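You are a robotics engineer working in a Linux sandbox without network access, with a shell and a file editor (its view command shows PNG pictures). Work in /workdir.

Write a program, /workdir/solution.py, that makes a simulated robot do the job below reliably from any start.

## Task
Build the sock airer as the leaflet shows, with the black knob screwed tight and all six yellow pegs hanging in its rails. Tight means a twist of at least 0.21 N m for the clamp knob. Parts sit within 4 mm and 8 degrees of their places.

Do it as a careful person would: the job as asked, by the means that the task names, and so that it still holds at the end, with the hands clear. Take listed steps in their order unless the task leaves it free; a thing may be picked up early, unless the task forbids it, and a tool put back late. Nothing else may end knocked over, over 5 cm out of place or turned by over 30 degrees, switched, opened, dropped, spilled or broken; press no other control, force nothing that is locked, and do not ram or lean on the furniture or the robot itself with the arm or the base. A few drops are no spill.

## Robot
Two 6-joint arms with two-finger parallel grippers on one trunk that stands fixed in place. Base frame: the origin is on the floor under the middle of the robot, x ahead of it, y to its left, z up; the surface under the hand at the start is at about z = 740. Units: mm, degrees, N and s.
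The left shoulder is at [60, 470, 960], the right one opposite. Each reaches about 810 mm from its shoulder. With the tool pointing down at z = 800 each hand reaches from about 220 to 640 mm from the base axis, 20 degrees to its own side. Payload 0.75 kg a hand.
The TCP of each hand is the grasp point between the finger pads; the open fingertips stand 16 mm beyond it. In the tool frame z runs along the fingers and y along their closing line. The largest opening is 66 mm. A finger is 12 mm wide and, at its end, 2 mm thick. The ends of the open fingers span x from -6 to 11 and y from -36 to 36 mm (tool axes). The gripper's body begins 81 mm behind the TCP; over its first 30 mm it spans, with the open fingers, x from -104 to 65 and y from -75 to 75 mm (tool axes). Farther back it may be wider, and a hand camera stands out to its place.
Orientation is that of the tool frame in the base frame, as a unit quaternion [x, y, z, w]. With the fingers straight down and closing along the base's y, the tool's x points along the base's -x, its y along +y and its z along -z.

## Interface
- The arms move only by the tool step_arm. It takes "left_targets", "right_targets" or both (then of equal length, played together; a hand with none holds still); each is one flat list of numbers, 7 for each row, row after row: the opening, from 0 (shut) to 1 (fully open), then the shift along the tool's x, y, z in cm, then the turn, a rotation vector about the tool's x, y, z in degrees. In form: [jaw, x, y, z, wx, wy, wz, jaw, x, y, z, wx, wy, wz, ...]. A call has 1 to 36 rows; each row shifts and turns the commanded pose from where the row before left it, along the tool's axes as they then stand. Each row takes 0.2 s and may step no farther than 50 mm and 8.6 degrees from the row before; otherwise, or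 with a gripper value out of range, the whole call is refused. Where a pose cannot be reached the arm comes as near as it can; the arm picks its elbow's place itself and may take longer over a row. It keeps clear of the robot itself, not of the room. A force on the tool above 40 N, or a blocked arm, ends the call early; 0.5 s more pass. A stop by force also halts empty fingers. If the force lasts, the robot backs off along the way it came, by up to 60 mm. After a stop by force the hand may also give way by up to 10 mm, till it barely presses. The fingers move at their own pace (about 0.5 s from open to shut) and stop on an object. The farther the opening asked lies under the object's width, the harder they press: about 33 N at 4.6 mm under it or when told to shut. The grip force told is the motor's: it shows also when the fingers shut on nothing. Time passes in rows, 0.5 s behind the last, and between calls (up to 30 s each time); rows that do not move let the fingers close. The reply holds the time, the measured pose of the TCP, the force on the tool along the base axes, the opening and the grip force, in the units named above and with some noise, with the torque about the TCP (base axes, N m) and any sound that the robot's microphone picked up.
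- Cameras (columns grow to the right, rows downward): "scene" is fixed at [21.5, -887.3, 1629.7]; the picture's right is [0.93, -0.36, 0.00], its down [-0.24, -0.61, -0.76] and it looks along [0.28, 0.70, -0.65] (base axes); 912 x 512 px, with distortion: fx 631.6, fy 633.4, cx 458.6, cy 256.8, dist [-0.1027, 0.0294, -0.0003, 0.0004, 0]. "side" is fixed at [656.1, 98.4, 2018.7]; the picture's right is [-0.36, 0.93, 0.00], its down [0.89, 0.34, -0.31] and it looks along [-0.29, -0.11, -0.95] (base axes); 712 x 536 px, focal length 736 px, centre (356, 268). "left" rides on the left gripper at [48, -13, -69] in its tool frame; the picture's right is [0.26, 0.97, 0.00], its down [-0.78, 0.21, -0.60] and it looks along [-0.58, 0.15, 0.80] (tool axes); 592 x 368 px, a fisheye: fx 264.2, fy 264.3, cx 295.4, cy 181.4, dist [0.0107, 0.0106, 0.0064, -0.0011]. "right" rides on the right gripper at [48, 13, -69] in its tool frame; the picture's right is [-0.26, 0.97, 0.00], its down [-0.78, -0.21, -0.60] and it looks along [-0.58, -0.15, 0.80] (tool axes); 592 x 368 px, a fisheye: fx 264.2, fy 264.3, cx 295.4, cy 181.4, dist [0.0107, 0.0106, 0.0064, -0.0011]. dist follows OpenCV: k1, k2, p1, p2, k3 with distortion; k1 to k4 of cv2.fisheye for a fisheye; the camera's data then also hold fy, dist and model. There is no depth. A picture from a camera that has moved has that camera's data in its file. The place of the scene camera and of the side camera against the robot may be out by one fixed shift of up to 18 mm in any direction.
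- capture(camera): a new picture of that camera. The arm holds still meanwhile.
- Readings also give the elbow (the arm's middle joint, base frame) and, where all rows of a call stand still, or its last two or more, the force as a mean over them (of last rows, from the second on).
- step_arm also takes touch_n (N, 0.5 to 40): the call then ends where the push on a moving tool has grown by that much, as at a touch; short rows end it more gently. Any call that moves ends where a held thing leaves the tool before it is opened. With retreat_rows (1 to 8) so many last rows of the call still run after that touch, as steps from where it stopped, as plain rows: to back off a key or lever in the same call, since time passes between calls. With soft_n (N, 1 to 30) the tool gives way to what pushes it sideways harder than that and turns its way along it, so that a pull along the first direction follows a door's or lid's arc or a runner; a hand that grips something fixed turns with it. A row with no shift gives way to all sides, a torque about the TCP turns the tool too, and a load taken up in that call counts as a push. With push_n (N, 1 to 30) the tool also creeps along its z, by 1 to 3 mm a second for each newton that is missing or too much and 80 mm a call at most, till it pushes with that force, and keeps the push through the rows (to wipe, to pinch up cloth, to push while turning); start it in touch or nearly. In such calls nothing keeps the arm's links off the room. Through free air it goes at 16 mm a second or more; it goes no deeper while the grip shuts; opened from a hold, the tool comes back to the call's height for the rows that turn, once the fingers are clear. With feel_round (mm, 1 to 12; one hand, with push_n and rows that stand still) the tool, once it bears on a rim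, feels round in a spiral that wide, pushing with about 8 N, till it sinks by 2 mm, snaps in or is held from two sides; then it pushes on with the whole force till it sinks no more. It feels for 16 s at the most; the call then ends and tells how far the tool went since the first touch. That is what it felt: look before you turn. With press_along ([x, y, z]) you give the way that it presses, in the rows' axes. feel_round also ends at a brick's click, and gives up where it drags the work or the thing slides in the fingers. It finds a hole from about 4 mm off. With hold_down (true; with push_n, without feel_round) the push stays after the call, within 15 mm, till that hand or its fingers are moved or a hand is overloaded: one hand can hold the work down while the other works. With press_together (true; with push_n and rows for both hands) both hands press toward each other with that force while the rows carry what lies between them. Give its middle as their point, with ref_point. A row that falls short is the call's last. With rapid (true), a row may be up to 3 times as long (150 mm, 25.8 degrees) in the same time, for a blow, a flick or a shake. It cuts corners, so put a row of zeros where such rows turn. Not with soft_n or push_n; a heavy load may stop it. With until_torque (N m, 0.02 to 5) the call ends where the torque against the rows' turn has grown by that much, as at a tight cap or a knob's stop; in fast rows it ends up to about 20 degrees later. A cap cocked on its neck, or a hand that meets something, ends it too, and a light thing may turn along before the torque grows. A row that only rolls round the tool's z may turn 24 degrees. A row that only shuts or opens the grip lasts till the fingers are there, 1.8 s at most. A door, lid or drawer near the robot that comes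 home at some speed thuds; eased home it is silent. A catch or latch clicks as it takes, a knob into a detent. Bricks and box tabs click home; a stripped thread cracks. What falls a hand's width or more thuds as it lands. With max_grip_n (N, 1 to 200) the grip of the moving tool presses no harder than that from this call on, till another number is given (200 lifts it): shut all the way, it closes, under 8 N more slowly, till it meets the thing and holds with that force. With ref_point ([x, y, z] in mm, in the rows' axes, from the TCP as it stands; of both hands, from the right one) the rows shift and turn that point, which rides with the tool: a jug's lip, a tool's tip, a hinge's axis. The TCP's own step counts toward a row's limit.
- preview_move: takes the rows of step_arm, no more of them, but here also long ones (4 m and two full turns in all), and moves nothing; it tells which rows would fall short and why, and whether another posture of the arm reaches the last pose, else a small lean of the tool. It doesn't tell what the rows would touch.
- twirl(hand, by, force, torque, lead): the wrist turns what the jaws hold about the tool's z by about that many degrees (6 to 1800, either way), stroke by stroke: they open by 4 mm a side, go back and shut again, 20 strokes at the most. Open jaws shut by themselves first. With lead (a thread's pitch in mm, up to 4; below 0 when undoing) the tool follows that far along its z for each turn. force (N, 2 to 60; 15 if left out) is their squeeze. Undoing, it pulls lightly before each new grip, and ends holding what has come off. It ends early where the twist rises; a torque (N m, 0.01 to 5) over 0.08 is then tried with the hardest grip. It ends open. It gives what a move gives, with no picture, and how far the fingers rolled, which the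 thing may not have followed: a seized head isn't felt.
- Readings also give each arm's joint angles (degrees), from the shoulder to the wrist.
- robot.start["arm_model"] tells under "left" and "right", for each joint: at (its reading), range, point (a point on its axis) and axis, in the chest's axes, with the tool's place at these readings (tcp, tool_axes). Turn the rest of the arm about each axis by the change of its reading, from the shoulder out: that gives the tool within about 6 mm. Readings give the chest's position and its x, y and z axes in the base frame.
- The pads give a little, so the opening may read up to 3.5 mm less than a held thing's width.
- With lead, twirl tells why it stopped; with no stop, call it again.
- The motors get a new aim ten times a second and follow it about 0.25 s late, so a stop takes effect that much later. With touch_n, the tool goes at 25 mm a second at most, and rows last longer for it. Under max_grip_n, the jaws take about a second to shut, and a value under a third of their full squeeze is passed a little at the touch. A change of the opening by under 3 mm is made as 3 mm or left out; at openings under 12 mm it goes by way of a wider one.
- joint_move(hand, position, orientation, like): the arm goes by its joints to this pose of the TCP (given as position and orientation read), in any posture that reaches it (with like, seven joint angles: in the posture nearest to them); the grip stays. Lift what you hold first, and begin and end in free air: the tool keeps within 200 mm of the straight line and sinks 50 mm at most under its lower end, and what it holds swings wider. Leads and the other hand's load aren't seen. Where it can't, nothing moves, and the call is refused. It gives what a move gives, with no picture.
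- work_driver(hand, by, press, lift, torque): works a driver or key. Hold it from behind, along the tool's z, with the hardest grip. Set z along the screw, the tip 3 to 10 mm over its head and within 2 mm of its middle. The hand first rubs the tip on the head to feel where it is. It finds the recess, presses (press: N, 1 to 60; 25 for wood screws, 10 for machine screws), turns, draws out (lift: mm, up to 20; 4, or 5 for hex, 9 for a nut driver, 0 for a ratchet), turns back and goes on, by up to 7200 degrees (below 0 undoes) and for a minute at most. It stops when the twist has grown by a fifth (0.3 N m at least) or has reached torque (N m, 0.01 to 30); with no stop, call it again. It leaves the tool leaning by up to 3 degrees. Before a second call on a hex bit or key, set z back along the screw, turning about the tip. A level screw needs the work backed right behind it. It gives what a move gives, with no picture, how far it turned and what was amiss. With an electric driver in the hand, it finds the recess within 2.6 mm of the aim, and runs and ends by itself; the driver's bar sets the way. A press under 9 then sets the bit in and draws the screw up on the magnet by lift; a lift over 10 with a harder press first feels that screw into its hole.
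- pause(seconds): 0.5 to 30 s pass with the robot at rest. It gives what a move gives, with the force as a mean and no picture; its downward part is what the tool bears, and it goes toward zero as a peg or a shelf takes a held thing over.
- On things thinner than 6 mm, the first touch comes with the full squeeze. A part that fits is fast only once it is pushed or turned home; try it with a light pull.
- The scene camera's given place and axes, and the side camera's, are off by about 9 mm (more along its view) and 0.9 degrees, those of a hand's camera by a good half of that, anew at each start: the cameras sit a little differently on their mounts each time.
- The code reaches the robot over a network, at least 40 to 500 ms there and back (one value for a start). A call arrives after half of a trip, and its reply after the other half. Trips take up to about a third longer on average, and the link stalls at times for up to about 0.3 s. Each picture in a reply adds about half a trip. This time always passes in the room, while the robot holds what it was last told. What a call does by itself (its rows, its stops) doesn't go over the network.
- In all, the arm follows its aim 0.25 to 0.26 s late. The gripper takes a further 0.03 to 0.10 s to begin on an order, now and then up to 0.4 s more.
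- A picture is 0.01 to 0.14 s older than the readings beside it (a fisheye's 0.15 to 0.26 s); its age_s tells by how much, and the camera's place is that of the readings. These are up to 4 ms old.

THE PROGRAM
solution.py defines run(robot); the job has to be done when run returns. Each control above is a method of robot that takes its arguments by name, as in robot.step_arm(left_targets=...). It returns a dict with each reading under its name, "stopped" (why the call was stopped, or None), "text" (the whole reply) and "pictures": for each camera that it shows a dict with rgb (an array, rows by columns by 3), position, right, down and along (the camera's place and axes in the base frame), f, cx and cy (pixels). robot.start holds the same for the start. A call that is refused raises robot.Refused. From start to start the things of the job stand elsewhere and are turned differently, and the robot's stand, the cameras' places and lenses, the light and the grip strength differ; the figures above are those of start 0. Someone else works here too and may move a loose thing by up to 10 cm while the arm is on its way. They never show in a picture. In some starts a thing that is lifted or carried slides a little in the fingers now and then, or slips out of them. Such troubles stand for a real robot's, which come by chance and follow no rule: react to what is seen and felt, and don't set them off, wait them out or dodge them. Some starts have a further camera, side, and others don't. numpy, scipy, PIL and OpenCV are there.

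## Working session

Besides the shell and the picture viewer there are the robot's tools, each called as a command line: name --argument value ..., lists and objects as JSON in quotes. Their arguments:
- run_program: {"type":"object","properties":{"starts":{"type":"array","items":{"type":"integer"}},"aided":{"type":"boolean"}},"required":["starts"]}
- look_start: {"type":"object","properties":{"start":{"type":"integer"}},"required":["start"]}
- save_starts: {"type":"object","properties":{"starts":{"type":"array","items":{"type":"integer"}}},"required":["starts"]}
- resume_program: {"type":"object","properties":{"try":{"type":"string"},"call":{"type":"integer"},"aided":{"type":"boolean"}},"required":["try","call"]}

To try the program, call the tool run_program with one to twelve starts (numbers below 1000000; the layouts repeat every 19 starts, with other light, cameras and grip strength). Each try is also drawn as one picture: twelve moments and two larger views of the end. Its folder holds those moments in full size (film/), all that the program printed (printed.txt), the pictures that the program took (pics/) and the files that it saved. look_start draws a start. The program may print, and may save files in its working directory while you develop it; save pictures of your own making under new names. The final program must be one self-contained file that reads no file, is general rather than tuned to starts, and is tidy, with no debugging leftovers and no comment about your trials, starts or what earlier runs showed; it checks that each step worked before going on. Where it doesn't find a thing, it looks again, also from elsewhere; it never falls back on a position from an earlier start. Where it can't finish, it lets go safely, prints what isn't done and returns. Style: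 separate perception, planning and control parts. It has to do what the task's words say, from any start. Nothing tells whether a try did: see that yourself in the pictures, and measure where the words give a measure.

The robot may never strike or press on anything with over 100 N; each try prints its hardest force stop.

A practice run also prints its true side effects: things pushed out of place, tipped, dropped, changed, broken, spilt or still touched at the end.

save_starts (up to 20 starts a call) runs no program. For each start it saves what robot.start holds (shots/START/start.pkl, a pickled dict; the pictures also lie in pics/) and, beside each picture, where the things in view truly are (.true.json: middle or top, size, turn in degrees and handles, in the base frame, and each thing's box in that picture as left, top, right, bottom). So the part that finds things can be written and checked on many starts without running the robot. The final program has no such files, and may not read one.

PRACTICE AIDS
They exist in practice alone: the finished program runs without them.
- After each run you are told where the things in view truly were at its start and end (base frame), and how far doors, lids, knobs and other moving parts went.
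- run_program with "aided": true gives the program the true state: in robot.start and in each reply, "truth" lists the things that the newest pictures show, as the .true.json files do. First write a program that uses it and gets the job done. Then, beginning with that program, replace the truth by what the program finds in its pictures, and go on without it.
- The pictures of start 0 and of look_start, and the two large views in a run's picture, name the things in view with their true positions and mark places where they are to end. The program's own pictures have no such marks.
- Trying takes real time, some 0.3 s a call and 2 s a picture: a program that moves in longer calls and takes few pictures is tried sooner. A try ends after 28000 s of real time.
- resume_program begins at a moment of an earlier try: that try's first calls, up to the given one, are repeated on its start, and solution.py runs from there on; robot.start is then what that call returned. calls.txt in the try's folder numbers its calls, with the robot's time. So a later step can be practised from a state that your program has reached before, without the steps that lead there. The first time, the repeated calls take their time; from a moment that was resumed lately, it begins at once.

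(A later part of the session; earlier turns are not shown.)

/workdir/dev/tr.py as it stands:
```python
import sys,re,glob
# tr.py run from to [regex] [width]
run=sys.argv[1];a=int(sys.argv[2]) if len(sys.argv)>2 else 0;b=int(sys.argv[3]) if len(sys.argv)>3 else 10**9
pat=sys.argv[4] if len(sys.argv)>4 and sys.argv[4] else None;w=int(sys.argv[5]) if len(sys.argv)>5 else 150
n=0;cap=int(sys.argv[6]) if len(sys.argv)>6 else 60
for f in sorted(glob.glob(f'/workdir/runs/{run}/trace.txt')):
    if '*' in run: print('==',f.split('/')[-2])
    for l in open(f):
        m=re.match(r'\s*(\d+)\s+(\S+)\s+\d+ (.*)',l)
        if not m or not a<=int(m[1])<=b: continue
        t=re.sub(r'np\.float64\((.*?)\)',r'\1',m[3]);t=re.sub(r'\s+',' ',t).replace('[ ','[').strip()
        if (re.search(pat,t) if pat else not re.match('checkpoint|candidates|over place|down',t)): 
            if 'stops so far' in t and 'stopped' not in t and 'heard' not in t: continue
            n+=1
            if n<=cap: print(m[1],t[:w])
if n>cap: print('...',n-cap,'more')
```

View /workdir/view/a.png

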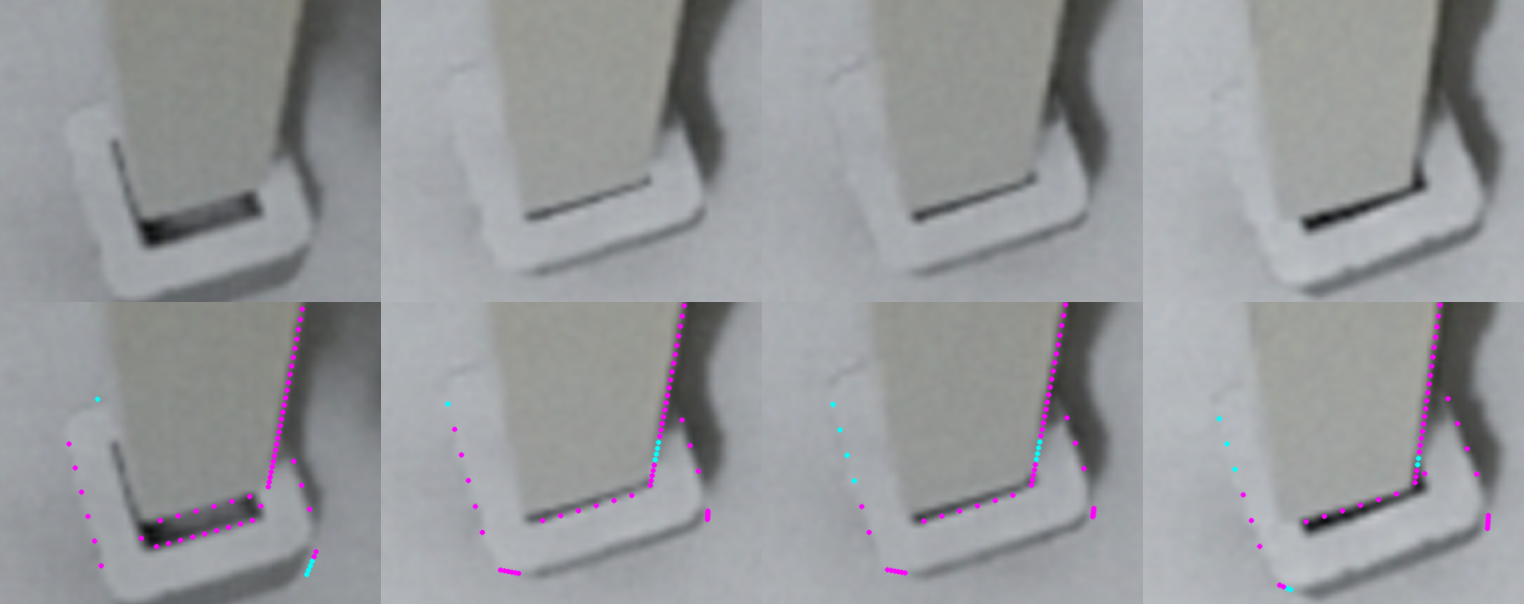

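```bash
cd /workdir; for s in 1 3 5 8 10 14 9; do echo "== $s"; e=$(grep -m1 "SEATED post" runs/032_start$s/trace.txt | awk '{print $1}'); python dev/tr.py 032_start$s 0 $e "^(site|slid |look at base|watch|tap|upright)" 110 40 | sed -E 's/^[0-9]+ tap (\S+) (\[[^]]*\]).*/t\1\2/; s/^[0-9]+ look at base (\S+) .* (\S+)\] .*/look \1 yaw \2/; s/^[0-9]+ slid \S+ \[.* (\S+)\] \[.*/slid yaw \1/; s/^[0-9]+ watch \S+ (\S+) \[[^]]*\] (\[[^]]*\]).*/watch \1 \2/; s/^[0-9]+ upright (\[\S+ \S+ \S+).*/up\1/; s/^[0-9]+ site.*\] /site /' | tr '\n' ' '; echo; done
```

```text
== 1
site 165.00 look 0.50 yaw 1.68 slid yaw 0.33 look 0.50 yaw 0.65 watch 0.73 [166.52] t0.00[-2.61 1.05 -0.86] t0.00[-1.37 0.49 -2.31] t0.00[-0.95 0.09 -4.71] up[-0.27 0.02 -7.6 up[-0.9 -1.62 -15.03 watch 0.75 [167.19] 
== 3
site 150.00 look 0.64 yaw -0.72 slid yaw 0.26 look 0.62 yaw 0.19 watch 0.81 [150.] t0.00[-2.37 -1.4 2.34] t0.00[-1.81 -1.91 -1.82] t0.00[-1.63 -2.35 -2.66] t1.25[-1.65 -2.31 -2.78] t2.50[-1.59 -1.77 -3.06] t3.75[-1.09 -0.39 -3.75] t5.00[-1.16 2.16 -4.33] up[-0.55 2.74 -12.23 up[-0.5 2.25 -14.63 watch 0.70 [149.71] 
== 5
site 60.00 look 0.62 yaw -0.52 slid yaw 0.37 109 look at base 0.59 [0.93 0.8 0.28 0.09 0.09 0.3 ] [v014] watch 0.78 [60.05] t0.00[-1.95 0.75 0.34] t0.00[-0.11 -0.48 -2.18] t0.00[-0.21 -0.63 -3.04] t1.25[-0.16 -1.15 -3.7 ] t2.50[-0.19 -1.46 -4.34] up[-1.43 -0.87 -11.2 up[-1.5 0.67 -12.88 watch 0.70 [59.54] 
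== 8
site 60.00 look 0.60 yaw 0.12 slid yaw 0.06 look 0.56 yaw 1.37 watch 0.74 [60.67] t0.00[0.04 -2.22 -1.12] t0.00[0.96 -1.81 -6.53] up[-3.03 0.28 -12.97 up[-2.01 0.36 -17.02 watch 0.79 [60.36] 
== 10
site 165.00 look 0.68 yaw -0.88 slid yaw -0.04 look 0.71 yaw -1.43 look 0.69 yaw 1.21 slid yaw -0.09 look 0.62 yaw 1.26 watch 0.77 [165.2] t0.00[-2.01 -3.73 0.45] t0.00[-2.36 -2.01 -0.46] t1.25[-0.02 -1.17 -5.55] up[0.23 -0.69 -7.55 up[0.57 0.49 -17.82 watch 0.76 [165.11] 
== 14
site 60.00 look 0.61 yaw -1.43 slid yaw 0.16 look 0.61 yaw -0.24 watch 0.74 [59.56] t0.00[-1.84 0.47 2.25] t0.00[-0.36 0.34 -2.42] t0.00[-0.59 0.36 -4.43] up[0.05 -1.73 -11.13 up[0.23 -0.88 -16.17 watch 0.68 [59.73] 
== 9
site 165.00 look 0.71 yaw -0.01 61 slid None [-3.7 5.54 4.44 1.19 0.86 0.5 ] [9. -12.9 -11.9] look 0.77 yaw 1.08 watch 0.69 [166.18] t0.00[-0.91 -4.17 1.69] t0.00[-1.22 -2.59 1.64] t1.25[-0.58 -1.83 1.45] t2.50[0.88 -0.88 1.25] t3.75[1.03 0.51 0.96] t5.00[0.73 2.94 -2.03] t5.00[1.22 2.25 -4.46] up[-1.17 1.14 -10.01 up[-0.83 0.31 -15.65 watch 0.80 [165.59] 
```

```bash
cd /workdir; ls; wc -l src/*
```

```text
__pycache__
all.py
dev
mont.py
pics
runs
shots
solution.py
src
start0
view
   174 src/a_geometry.py
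   301 src/b_models.py
   285 src/c_vision.py
   265 src/d_finding.py
   167 src/d_watching.py
   167 src/e_planning.py
   127 src/e_world.py
   250 src/f_grasps.py
   175 src/g_control.py
   148 src/h_skills.py
   230 src/i_seating.py
   268 src/j_job.py
  2557 total
```

```bash
cd /workdir; cat src/a_geometry.py src/b_models.py
```

```text
"""Builds the sock airer with two arms, guided by the two hand cameras.

Parts of this file: geometry and kinematics, models of the things, perception, planning,
control, and the job itself. Lengths are in mm, angles in degrees, poses are 4 x 4 matrices.
"""
import collections
import copy
import functools
import heapq
import itertools

import cv2
import numpy as np
from scipy import ndimage
from scipy.optimize import linear_sum_assignment
from scipy.spatial.transform import Rotation

# ======================================================================================
# Geometry and kinematics
# ======================================================================================

X, Y, Z = np.eye(3)
TABLE_Z = 740.0
SIDES = ("left", "right")


def shift(x=0.0, y=0.0, z=0.0):
    """Pure translation; the arguments may be arrays."""
    x, y, z = np.broadcast_arrays(x, y, z)
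    pose = np.tile(np.eye(4), x.shape + (1, 1))
    pose[..., :3, 3] = np.stack([x, y, z], -1)
    return pose


def turn(axis, degrees):
    """Pure rotation about "x", "y" or "z"; the angle may be an array."""
    angle = np.radians(degrees)
    i, j = {"x": (1, 2), "y": (2, 0), "z": (0, 1)}[axis]
    pose = np.tile(np.eye(4), np.shape(angle) + (1, 1))
    pose[..., i, i] = pose[..., j, j] = np.cos(angle)
    pose[..., j, i] = np.sin(angle)
    pose[..., i, j] = -np.sin(angle)
    return pose


def pose_of(rotation, position):
    pose = shift(*np.moveaxis(position, -1, 0))
    pose[..., :3, :3] = rotation
    return pose


def inverse(pose):
    result = np.zeros_like(pose)
    result[..., :3, :3] = np.swapaxes(pose[..., :3, :3], -1, -2)
    result[..., :3, 3:] = -result[..., :3, :3] @ pose[..., :3, 3:]
    result[..., 3, 3] = 1.0
    return result


def carry(pose, points):
    """Points (n x 3) as seen from outside the frame or frames `pose`."""
    return points @ np.swapaxes(pose[..., :3, :3], -1, -2) + pose[..., None, :3, 3]


def from_twist(twist):
    """Pose from a shift and a rotation vector."""
    return pose_of(Rotation.from_rotvec(twist[..., 3:], degrees=True).as_matrix(), twist[..., :3])


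def to_twist(pose):
    rotation = Rotation.from_matrix(pose[..., :3, :3]).as_rotvec(degrees=True)
    return np.concatenate([pose[..., :3, 3], rotation], -1)


def adjoint(pose):
    """Matrix that turns a twist in the frame `pose` into the same twist in the outer frame."""
    rotation = pose[:3, :3]
    lever = np.radians(np.cross(pose[:3, 3], rotation.T).T)
    return np.block([[rotation, lever], [np.zeros((3, 3)), rotation]])


def length(vectors):
    return np.linalg.norm(vectors, axis=-1)


def unit(vectors):
    return vectors / (length(vectors)[..., None] + 1e-12)


def heading(direction):
    return np.degrees(np.arctan2(direction[..., 1], direction[..., 0]))


def angle_between(a, b):
    return np.degrees(np.arccos(np.clip((unit(a) * unit(b)).sum(-1), -1, 1)))


def gap(a, b):
    """Distance and angle between two poses."""
    twist = to_twist(inverse(a) @ b)
    return length(twist[..., :3]), length(twist[..., 3:])


POINTING_DOWN = turn("y", 180)
SHOULDERS = {"left": np.array([60.0, 470.0, 960.0]), "right": np.array([60.0, -470.0, 960.0])}
MIRROR = np.array([-1, 1, 1, -1, 1, -1])
UPPER_ARM = (59.55, 300.0)
FOREARM = 300.0
WRIST_TO_TCP = 199.7
JOINT_LOW = np.array([-150.0, -70.0, 24.0, -120.0, 18.0, -168.0])
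JOINT_HIGH = np.array([150.0, 66.0, 150.0, 120.0, 110.0, 168.0])


def link_frames(shoulder, joints):
    """Frames of the elbow, the wrist and the tool for joint angles (... x 6)."""
    q = np.moveaxis(np.asarray(joints, float), -1, 0)
    elbow = (shift(*shoulder) @ turn("z", q[0]) @ turn("y", q[1])
             @ shift(UPPER_ARM[0], 0, UPPER_ARM[1]) @ turn("y", q[2] - 90))
    wrist = elbow @ shift(FOREARM) @ turn("x", q[3]) @ turn("y", q[4])
    return elbow, wrist, wrist @ turn("x", q[5]) @ shift(WRIST_TO_TCP) @ turn("y", 90)


def solve_joints(shoulder, tool):
    """Joint angles for tool poses, elbow up and wrist bent down; NaN where out of reach."""
    wrist = tool[..., :3, 3] - WRIST_TO_TCP * tool[..., :3, 2] - shoulder
    reach, upper = length(wrist), np.hypot(*UPPER_ARM)
    crook = np.degrees(np.arctan2(*UPPER_ARM))
    with np.errstate(invalid="ignore"):
        at_shoulder = np.arccos((upper ** 2 + reach ** 2 - FOREARM ** 2) / (2 * upper * reach))
        at_elbow = np.arccos((upper ** 2 + FOREARM ** 2 - reach ** 2) / (2 * upper * FOREARM))
    waist = np.degrees(np.arctan2(wrist[..., 1], wrist[..., 0]))
    lean = np.degrees(np.arctan2(length(wrist[..., :2]), wrist[..., 2]) - at_shoulder) - crook
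    bend = 180 - np.degrees(at_elbow) + crook
    m = turn("y", 90 - lean - bend) @ turn("z", -waist) @ tool @ turn("y", -90)
    hand = np.degrees([np.arctan2(m[..., 1, 0], -m[..., 2, 0]),
                       np.arccos(np.clip(m[..., 0, 0], -1, 1)),
                       np.arctan2(m[..., 0, 1], m[..., 0, 2])])
    return np.stack([waist, lean, bend, *hand], -1)


def joint_margin(joints):
    """Degrees to the nearest end of the working range; negative outside of it."""
    margin = np.minimum(joints - JOINT_LOW, JOINT_HIGH - joints).min(-1)
    return np.nan_to_num(margin, nan=-99.0)


class ArmModel:
    """Where an arm's tool and camera truly are for given joint readings.

    `errors` holds the joints' offsets (6), the shift of the shoulder (3) and the shift and
    turn of the camera on its mount (6).
    """

    def __init__(self, side):
        self.side = side
        self.errors = np.zeros(15)
        s = 1.0 if side == "left" else -1.0
        axes = np.array([[0.256 * s, 0.967, 0], [-0.776, 0.205 * s, -0.596], [-0.576, 0.153 * s, 0.803]])
        self.nominal_mount = pose_of(Rotation.from_matrix(axes.T).as_matrix(), [47.9, -12.7 * s, -69.0])

    def frames(self, joints):
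        return link_frames(SHOULDERS[self.side] + self.errors[6:9], joints + self.errors[:6])

    def tool(self, joints):
        return self.frames(joints)[2]

    def mount(self):
        return self.nominal_mount @ from_twist(self.errors[9:])

    def camera(self, joints):
        return self.tool(joints) @ self.mount()

    def joints(self, tool):
        return solve_joints(SHOULDERS[self.side] + self.errors[6:9], tool) - self.errors[:6]


# ======================================================================================
# Models of the things
# ======================================================================================

class Shape:
    """A thing's solids (boxes and upright drums) and sample points along its edges.

    Each edge sample has a direction and the normals of the two faces that meet there.
    """

    def __init__(self, colour, step=4.0):
        self.colour, self.step = colour, step
        self.solids = []
        self.edges = np.zeros((0, 4, 3))
        self.hollow = np.zeros(0, bool)

    def looks(self):
        """The colour names that pictures may give to it."""
        return {"wood": ("wood", "plain"), "plain": ("plain", "black"), "black": ("black", "plain")}.get(self.colour, (self.colour,))

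    def _add(self, points, direction, first, second, hollow=False):
        samples = np.stack(np.broadcast_arrays(points, direction, first, second), 1)
        self.edges = np.concatenate([self.edges, samples])
        self.hollow = np.concatenate([self.hollow, np.full(len(samples), hollow)])

    def line(self, a, b, first, second, hollow=False, step=None):
        a, b = np.array(a, float), np.array(b, float)
        count = max(2, round(length(b - a) / (step or self.step)))
        along = (np.arange(count)[:, None] + 1) / (count + 1)
        self._add(a + (b - a) * along, unit(b - a), first, second, hollow)

    def rim(self, centre, hx, hy, facing, hollow=False, corner=0.0):
        """A level rectangle on a face that looks up (facing 1) or down (-1)."""
        out, step = (-1, 2.0) if hollow else (1, None)
        for s in (1, -1):
            for along, across in (((hx - corner) * X, s * hy * Y), ((hy - corner) * Y, s * hx * X)):
                self.line(centre + across - along, centre + across + along,
                          facing * Z, out * unit(across), hollow, step)

    def ring(self, radius, z, facing, hollow=False):
        angles = np.linspace(0, 2 * np.pi, max(16, round(6.3 * radius / self.step)), endpoint=False)
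        out = np.stack([np.cos(angles), np.sin(angles), 0 * angles], 1)
        self._add(out * radius + z * Z, np.cross(Z, out), facing * Z, -out if hollow else out, hollow)

    def uprights(self, hx, hy, z0, z1, x=0.0):
        for sx, sy in itertools.product((1, -1), repeat=2):
            self.line([x + sx * hx, sy * hy, z0], [x + sx * hx, sy * hy, z1], sx * X, sy * Y)

    def solid(self, hx, hy, z0, z1, x=0.0, is_round=False):
        self.solids.append((np.array([x, 0, (z0 + z1) / 2]), np.array([hx, hy, (z1 - z0) / 2]), is_round))

    def box(self, hx, hy, z0, z1, x=0.0, corner=0.0):
        self.solid(hx, hy, z0, z1, x)
        self.rim(np.array([x, 0, z1]), hx, hy, 1, corner=corner)
        self.rim(np.array([x, 0, z0]), hx, hy, -1, corner=corner)
        if corner < 4:
            self.uprights(hx - 0.2 * corner, hy - 0.2 * corner, z0, z1, x)

    def drum(self, radius, z0, z1):
        self.solid(radius, radius, z0, z1, is_round=True)
        self.ring(radius, z1, 1)
        self.ring(radius, z0, -1)

    def slot(self, x, y, hx, hy, z0, z1):
        """A rectangular hole through the thing."""
        self.rim(np.array([x, y, z1]), hx, hy, 1, hollow=True)
        self.rim(np.array([x, y, z0]), hx, hy, -1, hollow=True)

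    def corners(self):
        signs = np.array(list(itertools.product((-1, 1), repeat=3)))
        return np.concatenate([centre + half * signs for centre, half, _ in self.solids])

    def middle(self):
        return (self.corners.min(0) + self.corners.max(0)) / 2

    def radius(self):
        return length(self.corners - self.middle).max()

    def distance(self, points):
        """Signed distance of points, given in the shape's frame, from its surface."""
        nearest = np.full(points.shape[:-1], np.inf)
        for centre, half, is_round in self.solids:
            beyond = np.abs(points - centre) - half
            if is_round:
                beyond[..., 0], beyond[..., 1] = length((points - centre)[..., :2]) - half[0], -np.inf
            nearest = np.minimum(nearest, length(np.maximum(beyond, 0)) + np.minimum(beyond.max(-1), 0))
        return nearest

    def cloud(self, step, low, high):
        """Points of a regular grid whose distance from the surface lies between two bounds."""
        reach = np.floor((self.corners.max(0) - self.middle + max(high, 0)) / step)
        grid = np.stack(np.meshgrid(*(np.arange(-n, n + 1) * step for n in reach)), -1).reshape(-1, 3) + self.middle
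        distance = self.distance(grid)
        return grid[(distance >= low) & (distance <= high)]

    def outline_from(self, eye):
        """Edge samples, with the sides of the drums as they appear from `eye`."""
        sides = Shape(self.colour, self.step / 2)
        for centre, half, is_round in self.solids:
            distance = length(eye[:2] - centre[:2])
            if is_round and half[2] > 8 and distance > 1.5 * half[0]:
                towards = unit((eye - centre) * [1, 1, 0])
                cosine = half[0] / distance
                for s in (1, -1):
                    out = cosine * towards + s * np.sqrt(1 - cosine ** 2) * np.cross(Z, towards)
                    foot = centre + out * half[0]
                    sides.line(foot - Z * half[2], foot + Z * half[2], towards, -towards)
        return np.concatenate([self.edges, sides.edges]), np.concatenate([self.hollow, sides.hollow])


BASE_RADIUS, PLATE_TOP, SOCKET_TOP, POST_SEAT = 70.0, 14.0, 50.0, 16.0
POST_SHOULDER, SPIGOT_TOP, STUD_TOP = 150.0, 180.0, 202.0
HUB_HEIGHT, RAIL_HEIGHT, DISC_HEIGHT, KNOB_HEIGHT, PEG_STEM = 12.0, 18.0, 10.0, 22.0, 50.0
PEG_HOLES = {"white rail": (-112.3, -62.2, 62.2, 112.3), "red rail": (-85.2, 85.2)}


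def rail_shape(name, colour, half_length, bridge):
    rail = Shape(colour)
    arm = (half_length - 13.2) / 2
    for s in (1, -1):
        rail.box(arm, 12.45, 0, RAIL_HEIGHT, x=s * (13.2 + arm))
        for z, facing in zip(bridge, (-Z, Z)):
            rail.line([-13, s * 12.45, z], [13, s * 12.45, z], facing, s * Y)
    rail.solid(13.2, 12.45, *bridge)
    rail.slot(0, 0, 6.2, 6.2, *bridge)
    for x in PEG_HOLES[name]:
        rail.slot(x, 0, 6.4, 5.4, 0, RAIL_HEIGHT)
    return rail


def make_shapes():
    base = Shape("plain", 5.0)
    base.drum(BASE_RADIUS - 0.5, 1.9, PLATE_TOP)
    base.solid(16, 16, PLATE_TOP, SOCKET_TOP)
    base.rim(SOCKET_TOP * Z, 16, 16, 1, corner=2)
    base.rim(SOCKET_TOP * Z, 9.2, 9.2, 1, hollow=True)
    base.uprights(15.7, 15.7, 16, SOCKET_TOP - 2)

    post = Shape("plain", 3.0)
    post.box(8.9, 8.9, 0, POST_SHOULDER + 0.3)
    post.solid(5.9, 5.9, POST_SHOULDER, SPIGOT_TOP)
    post.uprights(5.9, 5.9, POST_SHOULDER, SPIGOT_TOP - 2)
    post.rim((SPIGOT_TOP - 1.7) * Z, 5.9, 5.9, 1)
    post.solid(4, 4, SPIGOT_TOP, STUD_TOP, is_round=True)
    post.ring(3.8, STUD_TOP, 1)

    hub = Shape("blue")
    hub.box(27, 27, 0, HUB_HEIGHT, corner=6)
    hub.slot(0, 0, 6.15, 6.15, 0, HUB_HEIGHT)

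    disc = Shape("blue", 3.0)
    disc.drum(24.7, 0, DISC_HEIGHT)
    disc.ring(4.7, DISC_HEIGHT, 1, hollow=True)
    disc.ring(4.7, 0, -1, hollow=True)

    knob = Shape("black", 2.5)
    knob.drum(15.2, 0, KNOB_HEIGHT)

    peg = Shape("yellow", 2.5)
    peg.solid(5.9, 4.95, 0, PEG_STEM)
    peg.uprights(5.9, 4.95, 0, PEG_STEM)
    peg.rim(0 * Z, 5.9, 4.95, -1)
    peg.box(9.95, 9, PEG_STEM, 64.3, corner=2)

    post_block = Shape("wood", 5.0)
    post_block.box(35, 35, 0, 40, corner=2)

    peg_block = Shape("wood", 6.0)
    peg_block.box(72, 48, 0, 36, corner=2)
    for x, y in itertools.product((-52, 0, 52), (-28, 28)):
        peg_block.rim(np.array([x, y, 36]), 6.5, 6.5, 1, hollow=True)

    cover = Shape("clear")
    cover.drum(27.5, 0, 106)

    return {"base": base, "post": post, "hub": hub, "disc": disc, "knob": knob, "peg": peg,
            "white rail": rail_shape("white rail", "plain", 127.2, (0, 9)),
            "red rail": rail_shape("red rail", "red", 100.0, (9, RAIL_HEIGHT)),
            "post block": post_block, "peg block": peg_block, "cover": cover}


SHAPES = make_shapes()
ON_SIDE, ON_END, UPSIDE_DOWN = turn("x", 90), turn("y", 90), turn("x", 180)
WAYS_TO_REST = {
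    "post": [np.eye(4), ON_SIDE],
    "hub": [np.eye(4), ON_SIDE],
    "white rail": [np.eye(4), ON_SIDE, UPSIDE_DOWN],
    "red rail": [np.eye(4), ON_SIDE, UPSIDE_DOWN],
    "disc": [np.eye(4), ON_SIDE],
    "knob": [np.eye(4), ON_SIDE],
    "peg": [np.eye(4), turn("x", 85.4), turn("y", 85.4), UPSIDE_DOWN],
}
TURN_SYMMETRY = {"base": 4, "post": 4, "hub": 4, "post block": 4, "disc": 24, "knob": 24, "cover": 24}


def resting_poses(kind):
    """The ways a thing can rest on the table, with its middle over the origin."""
    shape, poses = SHAPES[kind], []
    for attitude in WAYS_TO_REST.get(kind, [np.eye(4)]):
        x, y, _ = carry(attitude, shape.middle[None])[0]
        lowest = carry(attitude, shape.edges[:, 0])[:, 2].min() - (1.9 if kind == "base" else 0)
        poses.append(shift(-x, -y, TABLE_Z - lowest) @ attitude)
    return poses


def symmetries(kind):
    """The turns about its own axis that leave a thing looking the same."""
    return turn("z", np.arange(0, 360, 360 / TURN_SYMMETRY.get(kind, 2)))


class Thing:
    """One thing in the room, with its pose in the base frame.

    Where it cannot be gripped squarely, the closing fingers are left to turn it by `skew`.
    """

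    def __init__(self, kind, pose):
        self.kind, self.shape, self.pose, self.skew = kind, SHAPES[kind], pose, 0

    def pose_in_grip(self):
        return shift(*self.middle()) @ turn("z", self.skew) @ shift(*-self.middle()) @ self.pose

    def middle(self):
        return carry(self.pose, self.shape.middle[None])[0]

    def lowest(self):
        return carry(self.pose, self.shape.edges[:, 0])[:, 2].min()

    def hulls(self):
        """For each solid, points whose convex hull is that solid."""
        for centre, half, is_round in self.shape.solids:
            flat = carry(turn("z", np.arange(0, 360, 30)), X[None])[:, 0] if is_round else [X + Y, X - Y, Y - X, -X - Y]
            yield carry(self.pose, centre + half * np.concatenate([np.array(flat) + Z, np.array(flat) - Z]))

    def around(self, point, radius):
        """A copy of the thing that has only the edges near a point."""
        part, near = copy.copy(self), length(carry(self.pose, self.shape.edges[:, 0]) - point) < radius
        part.shape = copy.copy(self.shape)
        part.shape.edges, part.shape.hollow = self.shape.edges[near], self.shape.hollow[near]
        return part

    def distance(self, points):
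        return self.shape.distance((points - self.pose[:3, 3]) @ self.pose[:3, :3])


def make_airer():
    """The parts in the leaflet's order, placed in the frame of the airer's base."""
    hub = POST_SEAT + POST_SHOULDER
    rails = {"white rail": shift(z=hub + HUB_HEIGHT), "red rail": shift(z=hub + HUB_HEIGHT) @ turn("z", 90)}
    disc = hub + HUB_HEIGHT + RAIL_HEIGHT
    stack = {"base": np.eye(4), "post": shift(z=POST_SEAT), "hub": shift(z=hub), **rails,
             "disc": shift(z=disc), "knob": shift(z=disc + DISC_HEIGHT)}
    pegs = [Thing("peg", pose @ shift(x, 0, RAIL_HEIGHT - PEG_STEM)) for name, pose in rails.items() for x in PEG_HOLES[name]]
    return [Thing(kind, pose) for kind, pose in stack.items()] + pegs


AIRER = make_airer()
KIT = [part.kind for part in AIRER]
POST, KNOB = KIT.index("post"), KIT.index("knob")
HOLDERS = [None, 0, 1, 1, 1, 1, 1, 3, 3, 3, 3, 4, 4]
INSERTED = ("post", "peg")
# How far above its seat a part first meets its counterpart.
ENTRY = {"post": 34, "hub": 52, "white rail": 40, "red rail": 31, "disc": 22, "knob": 12, "peg": 50}
PAD = np.array([3.8, 0.0, 11.0])
SQUARE, ROUND = np.arange(0, 360, 90), np.arange(0, 360, 15)


def within_holder(index):
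    """The pose of a part of the airer in the frame of the part that takes it."""
    return inverse(AIRER[HOLDERS[index]].pose) @ AIRER[index].pose


def finger_section(z, opening, inner, outer):
    """Corners of a cut through the finger on the tool's +y side."""
    back = 16 - z
    return [[x, opening / 2 + y, z] for x in (-1.5 - 0.352 * back, 9 + 0.2 * back) for y in (inner, outer)]


def finger_hulls(opening):
    """Convex pieces that together cover both fingers, in the tool frame."""
    blade = finger_section(16, opening, 0, 2) + finger_section(-35, opening, 4.8, 24)
    root = finger_section(-35, opening, 4, 38) + finger_section(-67, opening, 7, 38)
    return [np.array(piece) * [1, s, 1] for piece in (blade, root) for s in (1, -1)]


def finger_outline(opening, eye):
    """Points and directions of the fingers' edges that stand out as seen from `eye`."""
    edges = Shape("black", 2.0)
    for s in (1, -1):
        tip, knuckle = (np.array(finger_section(z, opening, 0.095 * (16 - z), 2 + 0.433 * (16 - z))) * [1, s, 1]
                        for z in (12, -18))
        edges.line(tip[3], knuckle[3], Z, Z)
        if opening > 25 and opening / 2 - s * eye[1] > 12:
            edges.line(tip[0], tip[0] + 1.55 * (knuckle[0] - tip[0]), Z, Z)
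            edges.line([-1, s * opening / 2, 16], [7, s * opening / 2, 16], Z, Z, step=1.3)
    return edges.edges[:, 0], edges.edges[:, 1]
```

```bash
cd /workdir; cat src/c_vision.py
```

```text
# ======================================================================================
# Perception: pictures, and fitting the things' edges to them
# ======================================================================================

class View:
    """One picture of a hand camera, with the joint readings and the opening at that moment."""

    def __init__(self, picture, model, joints, opening):
        self.image = picture["rgb"].astype(np.float32)
        self.focal = np.array([picture["f"], picture["fy"]])
        self.centre = np.array([picture["cx"], picture["cy"]])
        self.lens = np.array(picture["dist"])
        self.model, self.joints, self.opening = model, joints, opening
        self.place()
        self.mask_fingers()

    def place(self, correction=(0, 0, 0, 0, 0, 0)):
        """Puts the camera where the arm's model has it, apart from a small correction."""
        self.camera = self.model.camera(self.joints) @ from_twist(np.array(correction, float))
        self.tool = self.camera @ inverse(self.model.mount())

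    def mask_fingers(self):
        """Marks the pixels that show the fingers or lie outside the lens's circle."""
        rim = np.ones(self.image.shape[:2], np.uint8)
        cv2.circle(rim, tuple(int(c) for c in self.centre), 287, 0, -1)
        rim[:4] = rim[-4:] = rim[:, :4] = rim[:, -4:] = 1
        self.hidden = (rim > 0) | self.covered_by(carry(self.tool, hull) for hull in finger_hulls(self.opening))

    def covered_by(self, hulls):
        """The pixels in or next to the outlines of convex sets of points."""
        mask = np.zeros(self.image.shape[:2], np.uint8)
        steps = np.linspace(0, 1, 8, endpoint=False)[:, None]
        for hull in hulls:
            points = carry(inverse(self.camera), hull)
            if points[:, 2].max() > 2:
                points[:, 2] = np.maximum(points[:, 2], 2)
                flat = (points[:, :2] / points[:, 2:]).astype(np.float32)
                corners = unit(points[cv2.convexHull(flat, returnPoints=False)[:, 0]])
                border = corners[:, None] * (1 - steps) + np.roll(corners, -1, 0)[:, None] * steps
                cv2.fillPoly(mask, [np.round(self.pixels(border.reshape(-1, 3))).astype(np.int32)], 1)
        return cv2.dilate(mask, np.ones((7, 7), np.uint8)) > 0

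    def _stretch(self, angle):
        k, square = self.lens.astype(angle.dtype), angle * angle
        return 1 + square * (k[0] + square * (k[1] + square * (k[2] + square * k[3])))

    def pixels(self, points):
        """Pixels of points given in the camera's frame."""
        radius = np.hypot(points[..., 0], points[..., 1]) + 1e-6
        angle = np.arctan2(radius, points[..., 2])
        return points[..., :2] * (angle * self._stretch(angle) / radius)[..., None] * self.focal + self.centre

    def project(self, points):
        return self.pixels(carry(inverse(self.camera), points))

    def rays(self, pixels):
        """Directions, in the camera's frame, that belong to pixels."""
        flat = (pixels - self.centre) / self.focal
        angle = radius = length(flat) + 1e-9
        for _ in range(6):
            angle = radius / self._stretch(angle)
        return np.concatenate([flat * (np.sin(angle) / radius)[..., None], np.cos(angle)[..., None]], -1)

    def cells(self, pixels):
        """Row and column indices of pixels; those outside fall on the hidden border."""
        height, width = self.hidden.shape
        cells = np.clip(pixels + 0.5, 0, [width - 1, height - 1]).astype(int)
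        return cells[..., 1], cells[..., 0]

    def contrast_across(self, pixels, normals, reach):
        """Colour contrast along short lines across an edge: offsets, and one row for each line."""
        offsets = np.arange(-reach - 1, reach + 1.01, 0.5)
        lines = pixels[:, None] + normals[:, None] * offsets[:, None]
        colours = 0
        for side in (-1, 0, 1):
            at = (lines + side * normals[:, None, ::-1] * [1, -1]).astype(np.float32)
            colours += cv2.remap(self.image, at, None, cv2.INTER_CUBIC, borderMode=cv2.BORDER_REPLICATE) / 3
        change = length(colours[:, 4:] - colours[:, :-4])
        return offsets[2:-2], change / (colours[:, 2:-2].mean(-1) + 40) * 160

    def edge_maps(self):
        """For each of eight directions, how clear an edge across it lies near each pixel."""
        logs = np.log(cv2.GaussianBlur(self.image, (0, 0), 1.0) + 40)
        slopes = np.stack([cv2.Sobel(logs, cv2.CV_32F, *order, scale=2) for order in ((1, 0), (0, 1))], -1)
        across = [length(slopes @ way) for way in turn("z", np.arange(8) * 22.5)[:, :2, 0].astype(np.float32)]
        maps = (cv2.dilate(np.clip(across[k] - 2 * across[k - 4], 0, 1), np.ones((3, 3))) for k in range(8))
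        return np.where(self.hidden, 0.2, [cv2.GaussianBlur(edges, (0, 0), 1.2) for edges in maps])


def blocked(eye, points, thing, margin):
    """Which of the points the thing, grown by `margin`, hides from `eye`."""
    eye, points = carry(inverse(thing.pose), eye[None])[0], carry(inverse(thing.pose), points)
    way = points - eye + 1e-9
    hit = np.zeros(len(points), bool)
    for centre, half, is_round in thing.shape.solids:
        ends = (centre - eye + np.array([[[-1]], [[1]]]) * (half + margin)) / way
        enter, leave = ends.min(0).max(1), ends.max(0).min(1)
        if is_round:
            a, b = (way[:, :2] ** 2).sum(1), way[:, :2] @ (eye - centre)[:2]
            root = np.sqrt(np.maximum(b * b - a * (length((eye - centre)[:2]) ** 2 - (half[0] + margin) ** 2), 0))
            enter, leave = np.maximum(enter, (-b - root) / a), np.minimum(leave, (-b + root) / a)
        hit |= (enter < leave) & (enter < 1) & (leave > 0)
    return hit


class EdgeSamples:
    """Points on model edges as one view should show them, and where it does show edges."""

    def __init__(self, view, frame, points, directions, spacing):
        self.view, self.points = view, points
        local = carry(frame, points)
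        self.pixels = view.pixels(local)
        tangents = (view.pixels(carry(frame, points + 0.1 * directions)) - self.pixels) / 0.1
        self.normals = unit(tangents)[:, ::-1] * [-1, 1]
        self.worth = np.minimum(length(tangents) * spacing / 3, 1)
        self.weights = self.worth

    @classmethod
    def of(cls, view, thing, others):
        """The edges of the thing that neither it, the fingers nor the other things hide."""
        eye = view.camera[:3, 3]
        own_eye = carry(inverse(thing.pose), eye[None])[0]
        edges, hollow = thing.shape.outline_from(own_eye)
        sight = own_eye - edges[:, 0]
        facing = (unit(sight)[:, None] * edges[:, 2:]).sum(-1)
        thin = (facing.min(1) > 0) & (facing.min(1) < length(sight) / 900)
        keep = np.where(hollow, facing[:, 0] > 0.15, (facing.max(1) > 0.05) & ~thin)
        edges = edges[keep]
        world = carry(thing.pose, edges[:, 0])
        keep = ~view.hidden[view.cells(view.project(world))] & ~blocked(eye, world, thing, -0.6)
        for other in others:
            if other is not thing and keep.any() and may_overlap(eye, thing, other):
                keep &= ~blocked(eye, world + unit(eye - world) * 3, other, 0.8)
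        return cls(view, inverse(view.camera) @ thing.pose, edges[keep, 0], edges[keep, 1], thing.shape.step)

    def match(self, spread, share=0.0):
        """Takes for each sample the best edge within some `spread` pixels that has a share of the top contrast."""
        offsets, contrast = self.view.contrast_across(self.pixels, self.normals, max(3, round(2.5 * spread)))
        inner = contrast[:, 1:-1]
        peaks = (inner >= contrast[:, :-2]) & (inner > contrast[:, 2:]) & (inner > np.maximum(9, share * inner.max(1, keepdims=True)))
        merit = peaks * np.sqrt(inner) * np.exp(-offsets[1:-1] ** 2 / (2 * spread ** 2))
        best, rows = merit.argmax(1) + 1, np.arange(len(merit))
        a, b, c = (contrast[rows, best + k] for k in (-1, 0, 1))
        self.offsets = offsets[best] + 0.25 * (a - c) / np.minimum(a - 2 * b + c, -1e-6)
        self.found = self.pixels + self.normals * self.offsets[:, None]
        self.weights = self.worth * (merit.max(1) > 0) * np.minimum(b / 35, 1)
        return self

    def linearise(self, frame):
        """Misfits in pixels, and their slopes for a twist of the points in their own frame."""
        local = carry(frame, self.points)
        pixels = self.view.pixels(local)
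        moved = self.view.pixels(local + 0.01 * frame[:3, :3].T[:, None])
        slopes = ((moved - pixels) * self.normals).sum(-1).T / 0.01
        return pixels, np.hstack([slopes, np.radians(np.cross(self.points, slopes))])

    def equations(self, frame, spread):
        """Robust normal equations for a twist of the points in their own frame."""
        pixels, slopes = self.linearise(frame)
        misfit = ((pixels - self.found) * self.normals).sum(1)
        weighted = slopes * (self.weights / (1 + (2 * misfit / spread) ** 2) / spread ** 2)[:, None]
        return weighted.T @ slopes, weighted.T @ misfit

    def support(self):
        """How much of the outline the picture bears out, and how much it could."""
        borne_out = np.sqrt(self.weights * self.worth) * np.exp(-self.offsets ** 2 / 0.9)
        return np.array([borne_out.sum(), self.worth.sum()])


def may_overlap(eye, a, b):
    """Whether two things can overlap in a picture taken from `eye`."""
    sights = [thing.middle() - eye for thing in (a, b)]
    sizes = [min(1, thing.shape.radius / length(sight)) for thing, sight in zip((a, b), sights)]
    return angle_between(*sights) < np.degrees(np.arcsin(sizes).sum())


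def likely_moves(views, things, screens, frame, bounds):
    """A few unlike moves of the things together, each a bounded twist in `frame`, that lay their edges on the pictures' edges."""
    moves = frame @ from_twist(np.random.default_rng(0).uniform(-1, 1, (7000, 6)) * bounds) @ inverse(frame)
    scores = np.zeros(len(moves))
    for view in views:
        maps, seen_moves = view.edge_maps(), (inverse(view.camera) @ moves).astype(np.float32)
        for thing in things:
            samples = EdgeSamples.of(view, thing, [*things, *screens])
            some = slice(None, None, len(samples.points) // 110 + 1)
            cells = view.cells(view.pixels(carry(seen_moves, carry(thing.pose, samples.points[some]).astype(np.float32))))
            directions = np.round(heading(samples.normals[some]) / 22.5).astype(int) % 8
            scores += maps[(directions, *cells)] @ samples.worth[some] * some.step
    corners, chosen = carry(moves, np.concatenate([carry(thing.pose, thing.shape.corners[::5]) for thing in things])), []
    for _ in range(4):
        chosen.append(scores.argmax())
        scores[length(corners - corners[chosen[-1]]).max(1) < 4] = -1
    return moves[chosen]


def freedom(thing, frame, spreads):
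    """The thing's own twists that stand for one standard deviation along each axis of `frame`."""
    return adjoint(inverse(thing.pose) @ frame) * np.asarray(spreads, float)


def lying_freedom(thing, mm, degrees):
    """Freedom of a thing that rests on the table."""
    return freedom(thing, shift(*thing.middle()), [mm, mm, 0, 0, 0, degrees])


ARM_SPREADS = np.array([1.5, 1.5, 1.5, 3, 3, 3, 8, 8, 10, 3, 3, 6, 0.4, 0.4, 0.4])
VIEW_SPREADS = np.array([0.6, 0.6, 0.6, 0.12, 0.12, 0.12])
STILL = np.zeros(6)


def error_slopes(pose_now, model):
    """Twists of `pose_now()` for one standard deviation of each of the arm's errors."""
    errors, before, slopes = model.errors, inverse(pose_now()), []
    for nudge in 0.01 * np.diag(ARM_SPREADS):
        model.errors = errors + nudge
        slopes.append(before @ pose_now())
    model.errors = errors
    return to_twist(np.array(slopes)).T / 0.01


def adjust(views, loose, schedule, joined=None, screens=(), view_spreads=VIEW_SPREADS, calibrate=False):
    """Moves things, and the cameras a little, till the things' edges lie on those in the pictures.

    `loose` maps things to their own freedom, `joined` some of them to one that they share, and
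    `screens` only hide. `schedule` gives the search widths in pixels. With `calibrate` the arms' errors
    are fitted too, helped by the fingers' outline. Returns the support for each thing.
    """
    models = list(dict.fromkeys(view.model for view in views)) if calibrate else []
    joined, columns, size = joined or {}, {}, 0
    for item in [*views, *loose, *models, "shared"]:
        width = 15 if item in models else 6
        columns[item], size = np.arange(size, size + width), size + width
    x = np.zeros(size)
    for model in models:
        x[columns[model]] = model.errors / ARM_SPREADS
    first_poses = {thing: thing.pose for thing in loose}
    things = list(loose)

    def settle():
        for model in models:
            model.errors = x[columns[model]] * ARM_SPREADS
        for view in views if view_spreads.any() else ():
            view.place(x[columns[view]] * view_spreads)
        for thing, twists in loose.items():
            together = from_twist(joined[thing] @ x[columns["shared"]]) if thing in joined else np.eye(4)
            thing.pose = first_poses[thing] @ together @ from_twist(twists @ x[columns[thing]])

    def add(samples, frame, spread, *blocks):
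        matrix, vector = samples.equations(frame, spread)
        index = np.concatenate([columns[item] for item, _ in blocks])
        slopes = np.hstack([slope for _, slope in blocks])
        normal[np.ix_(index, index)] += slopes.T @ matrix @ slopes
        gradient[index] += slopes.T @ vector

    settle()
    for spread in schedule:
        seen = {(view, thing): EdgeSamples.of(view, thing, [*things, *screens]) for view in views for thing in things}
        seen = {key: samples.match(spread) for key, samples in seen.items() if len(samples.points) > 3}
        fingers, arm_slopes = {}, {}
        for view in views if calibrate else ():
            view.mask_fingers()
            mount = view.model.mount()
            outline = finger_outline(view.opening, mount[:3, 3])
            fingers[view] = EdgeSamples(view, inverse(mount), *outline, 2.0).match(2 * spread - 1, share=0.7)
            arm_slopes[view] = error_slopes(lambda v=view: v.model.camera(v.joints), view.model)
        for _ in range(2):
            normal, gradient = np.eye(size), x.copy()
            for (view, thing), samples in seen.items():
                frame = inverse(view.camera) @ thing.pose
                from_camera = -adjoint(inverse(frame))
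                blocks = [(view, from_camera * view_spreads), (thing, loose[thing])]
                blocks += [("shared", joined[thing])] if thing in joined else []
                blocks += [(view.model, from_camera @ arm_slopes[view])] if calibrate else []
                add(samples, frame, spread, *blocks)
            for view, samples in fingers.items():
                mount = view.model.mount()
                add(samples, inverse(mount), 2 * spread - 1, (view.model, -adjoint(mount) @ np.diag(ARM_SPREADS)[9:]))
            x -= np.linalg.solve(normal, gradient)
            settle()
    support = {thing: np.array([0.0, 3.0]) for thing in things}
    for (_, thing), samples in seen.items():
        support[thing] += samples.support()
    return {thing: found / possible for thing, (found, possible) in support.items()}
```

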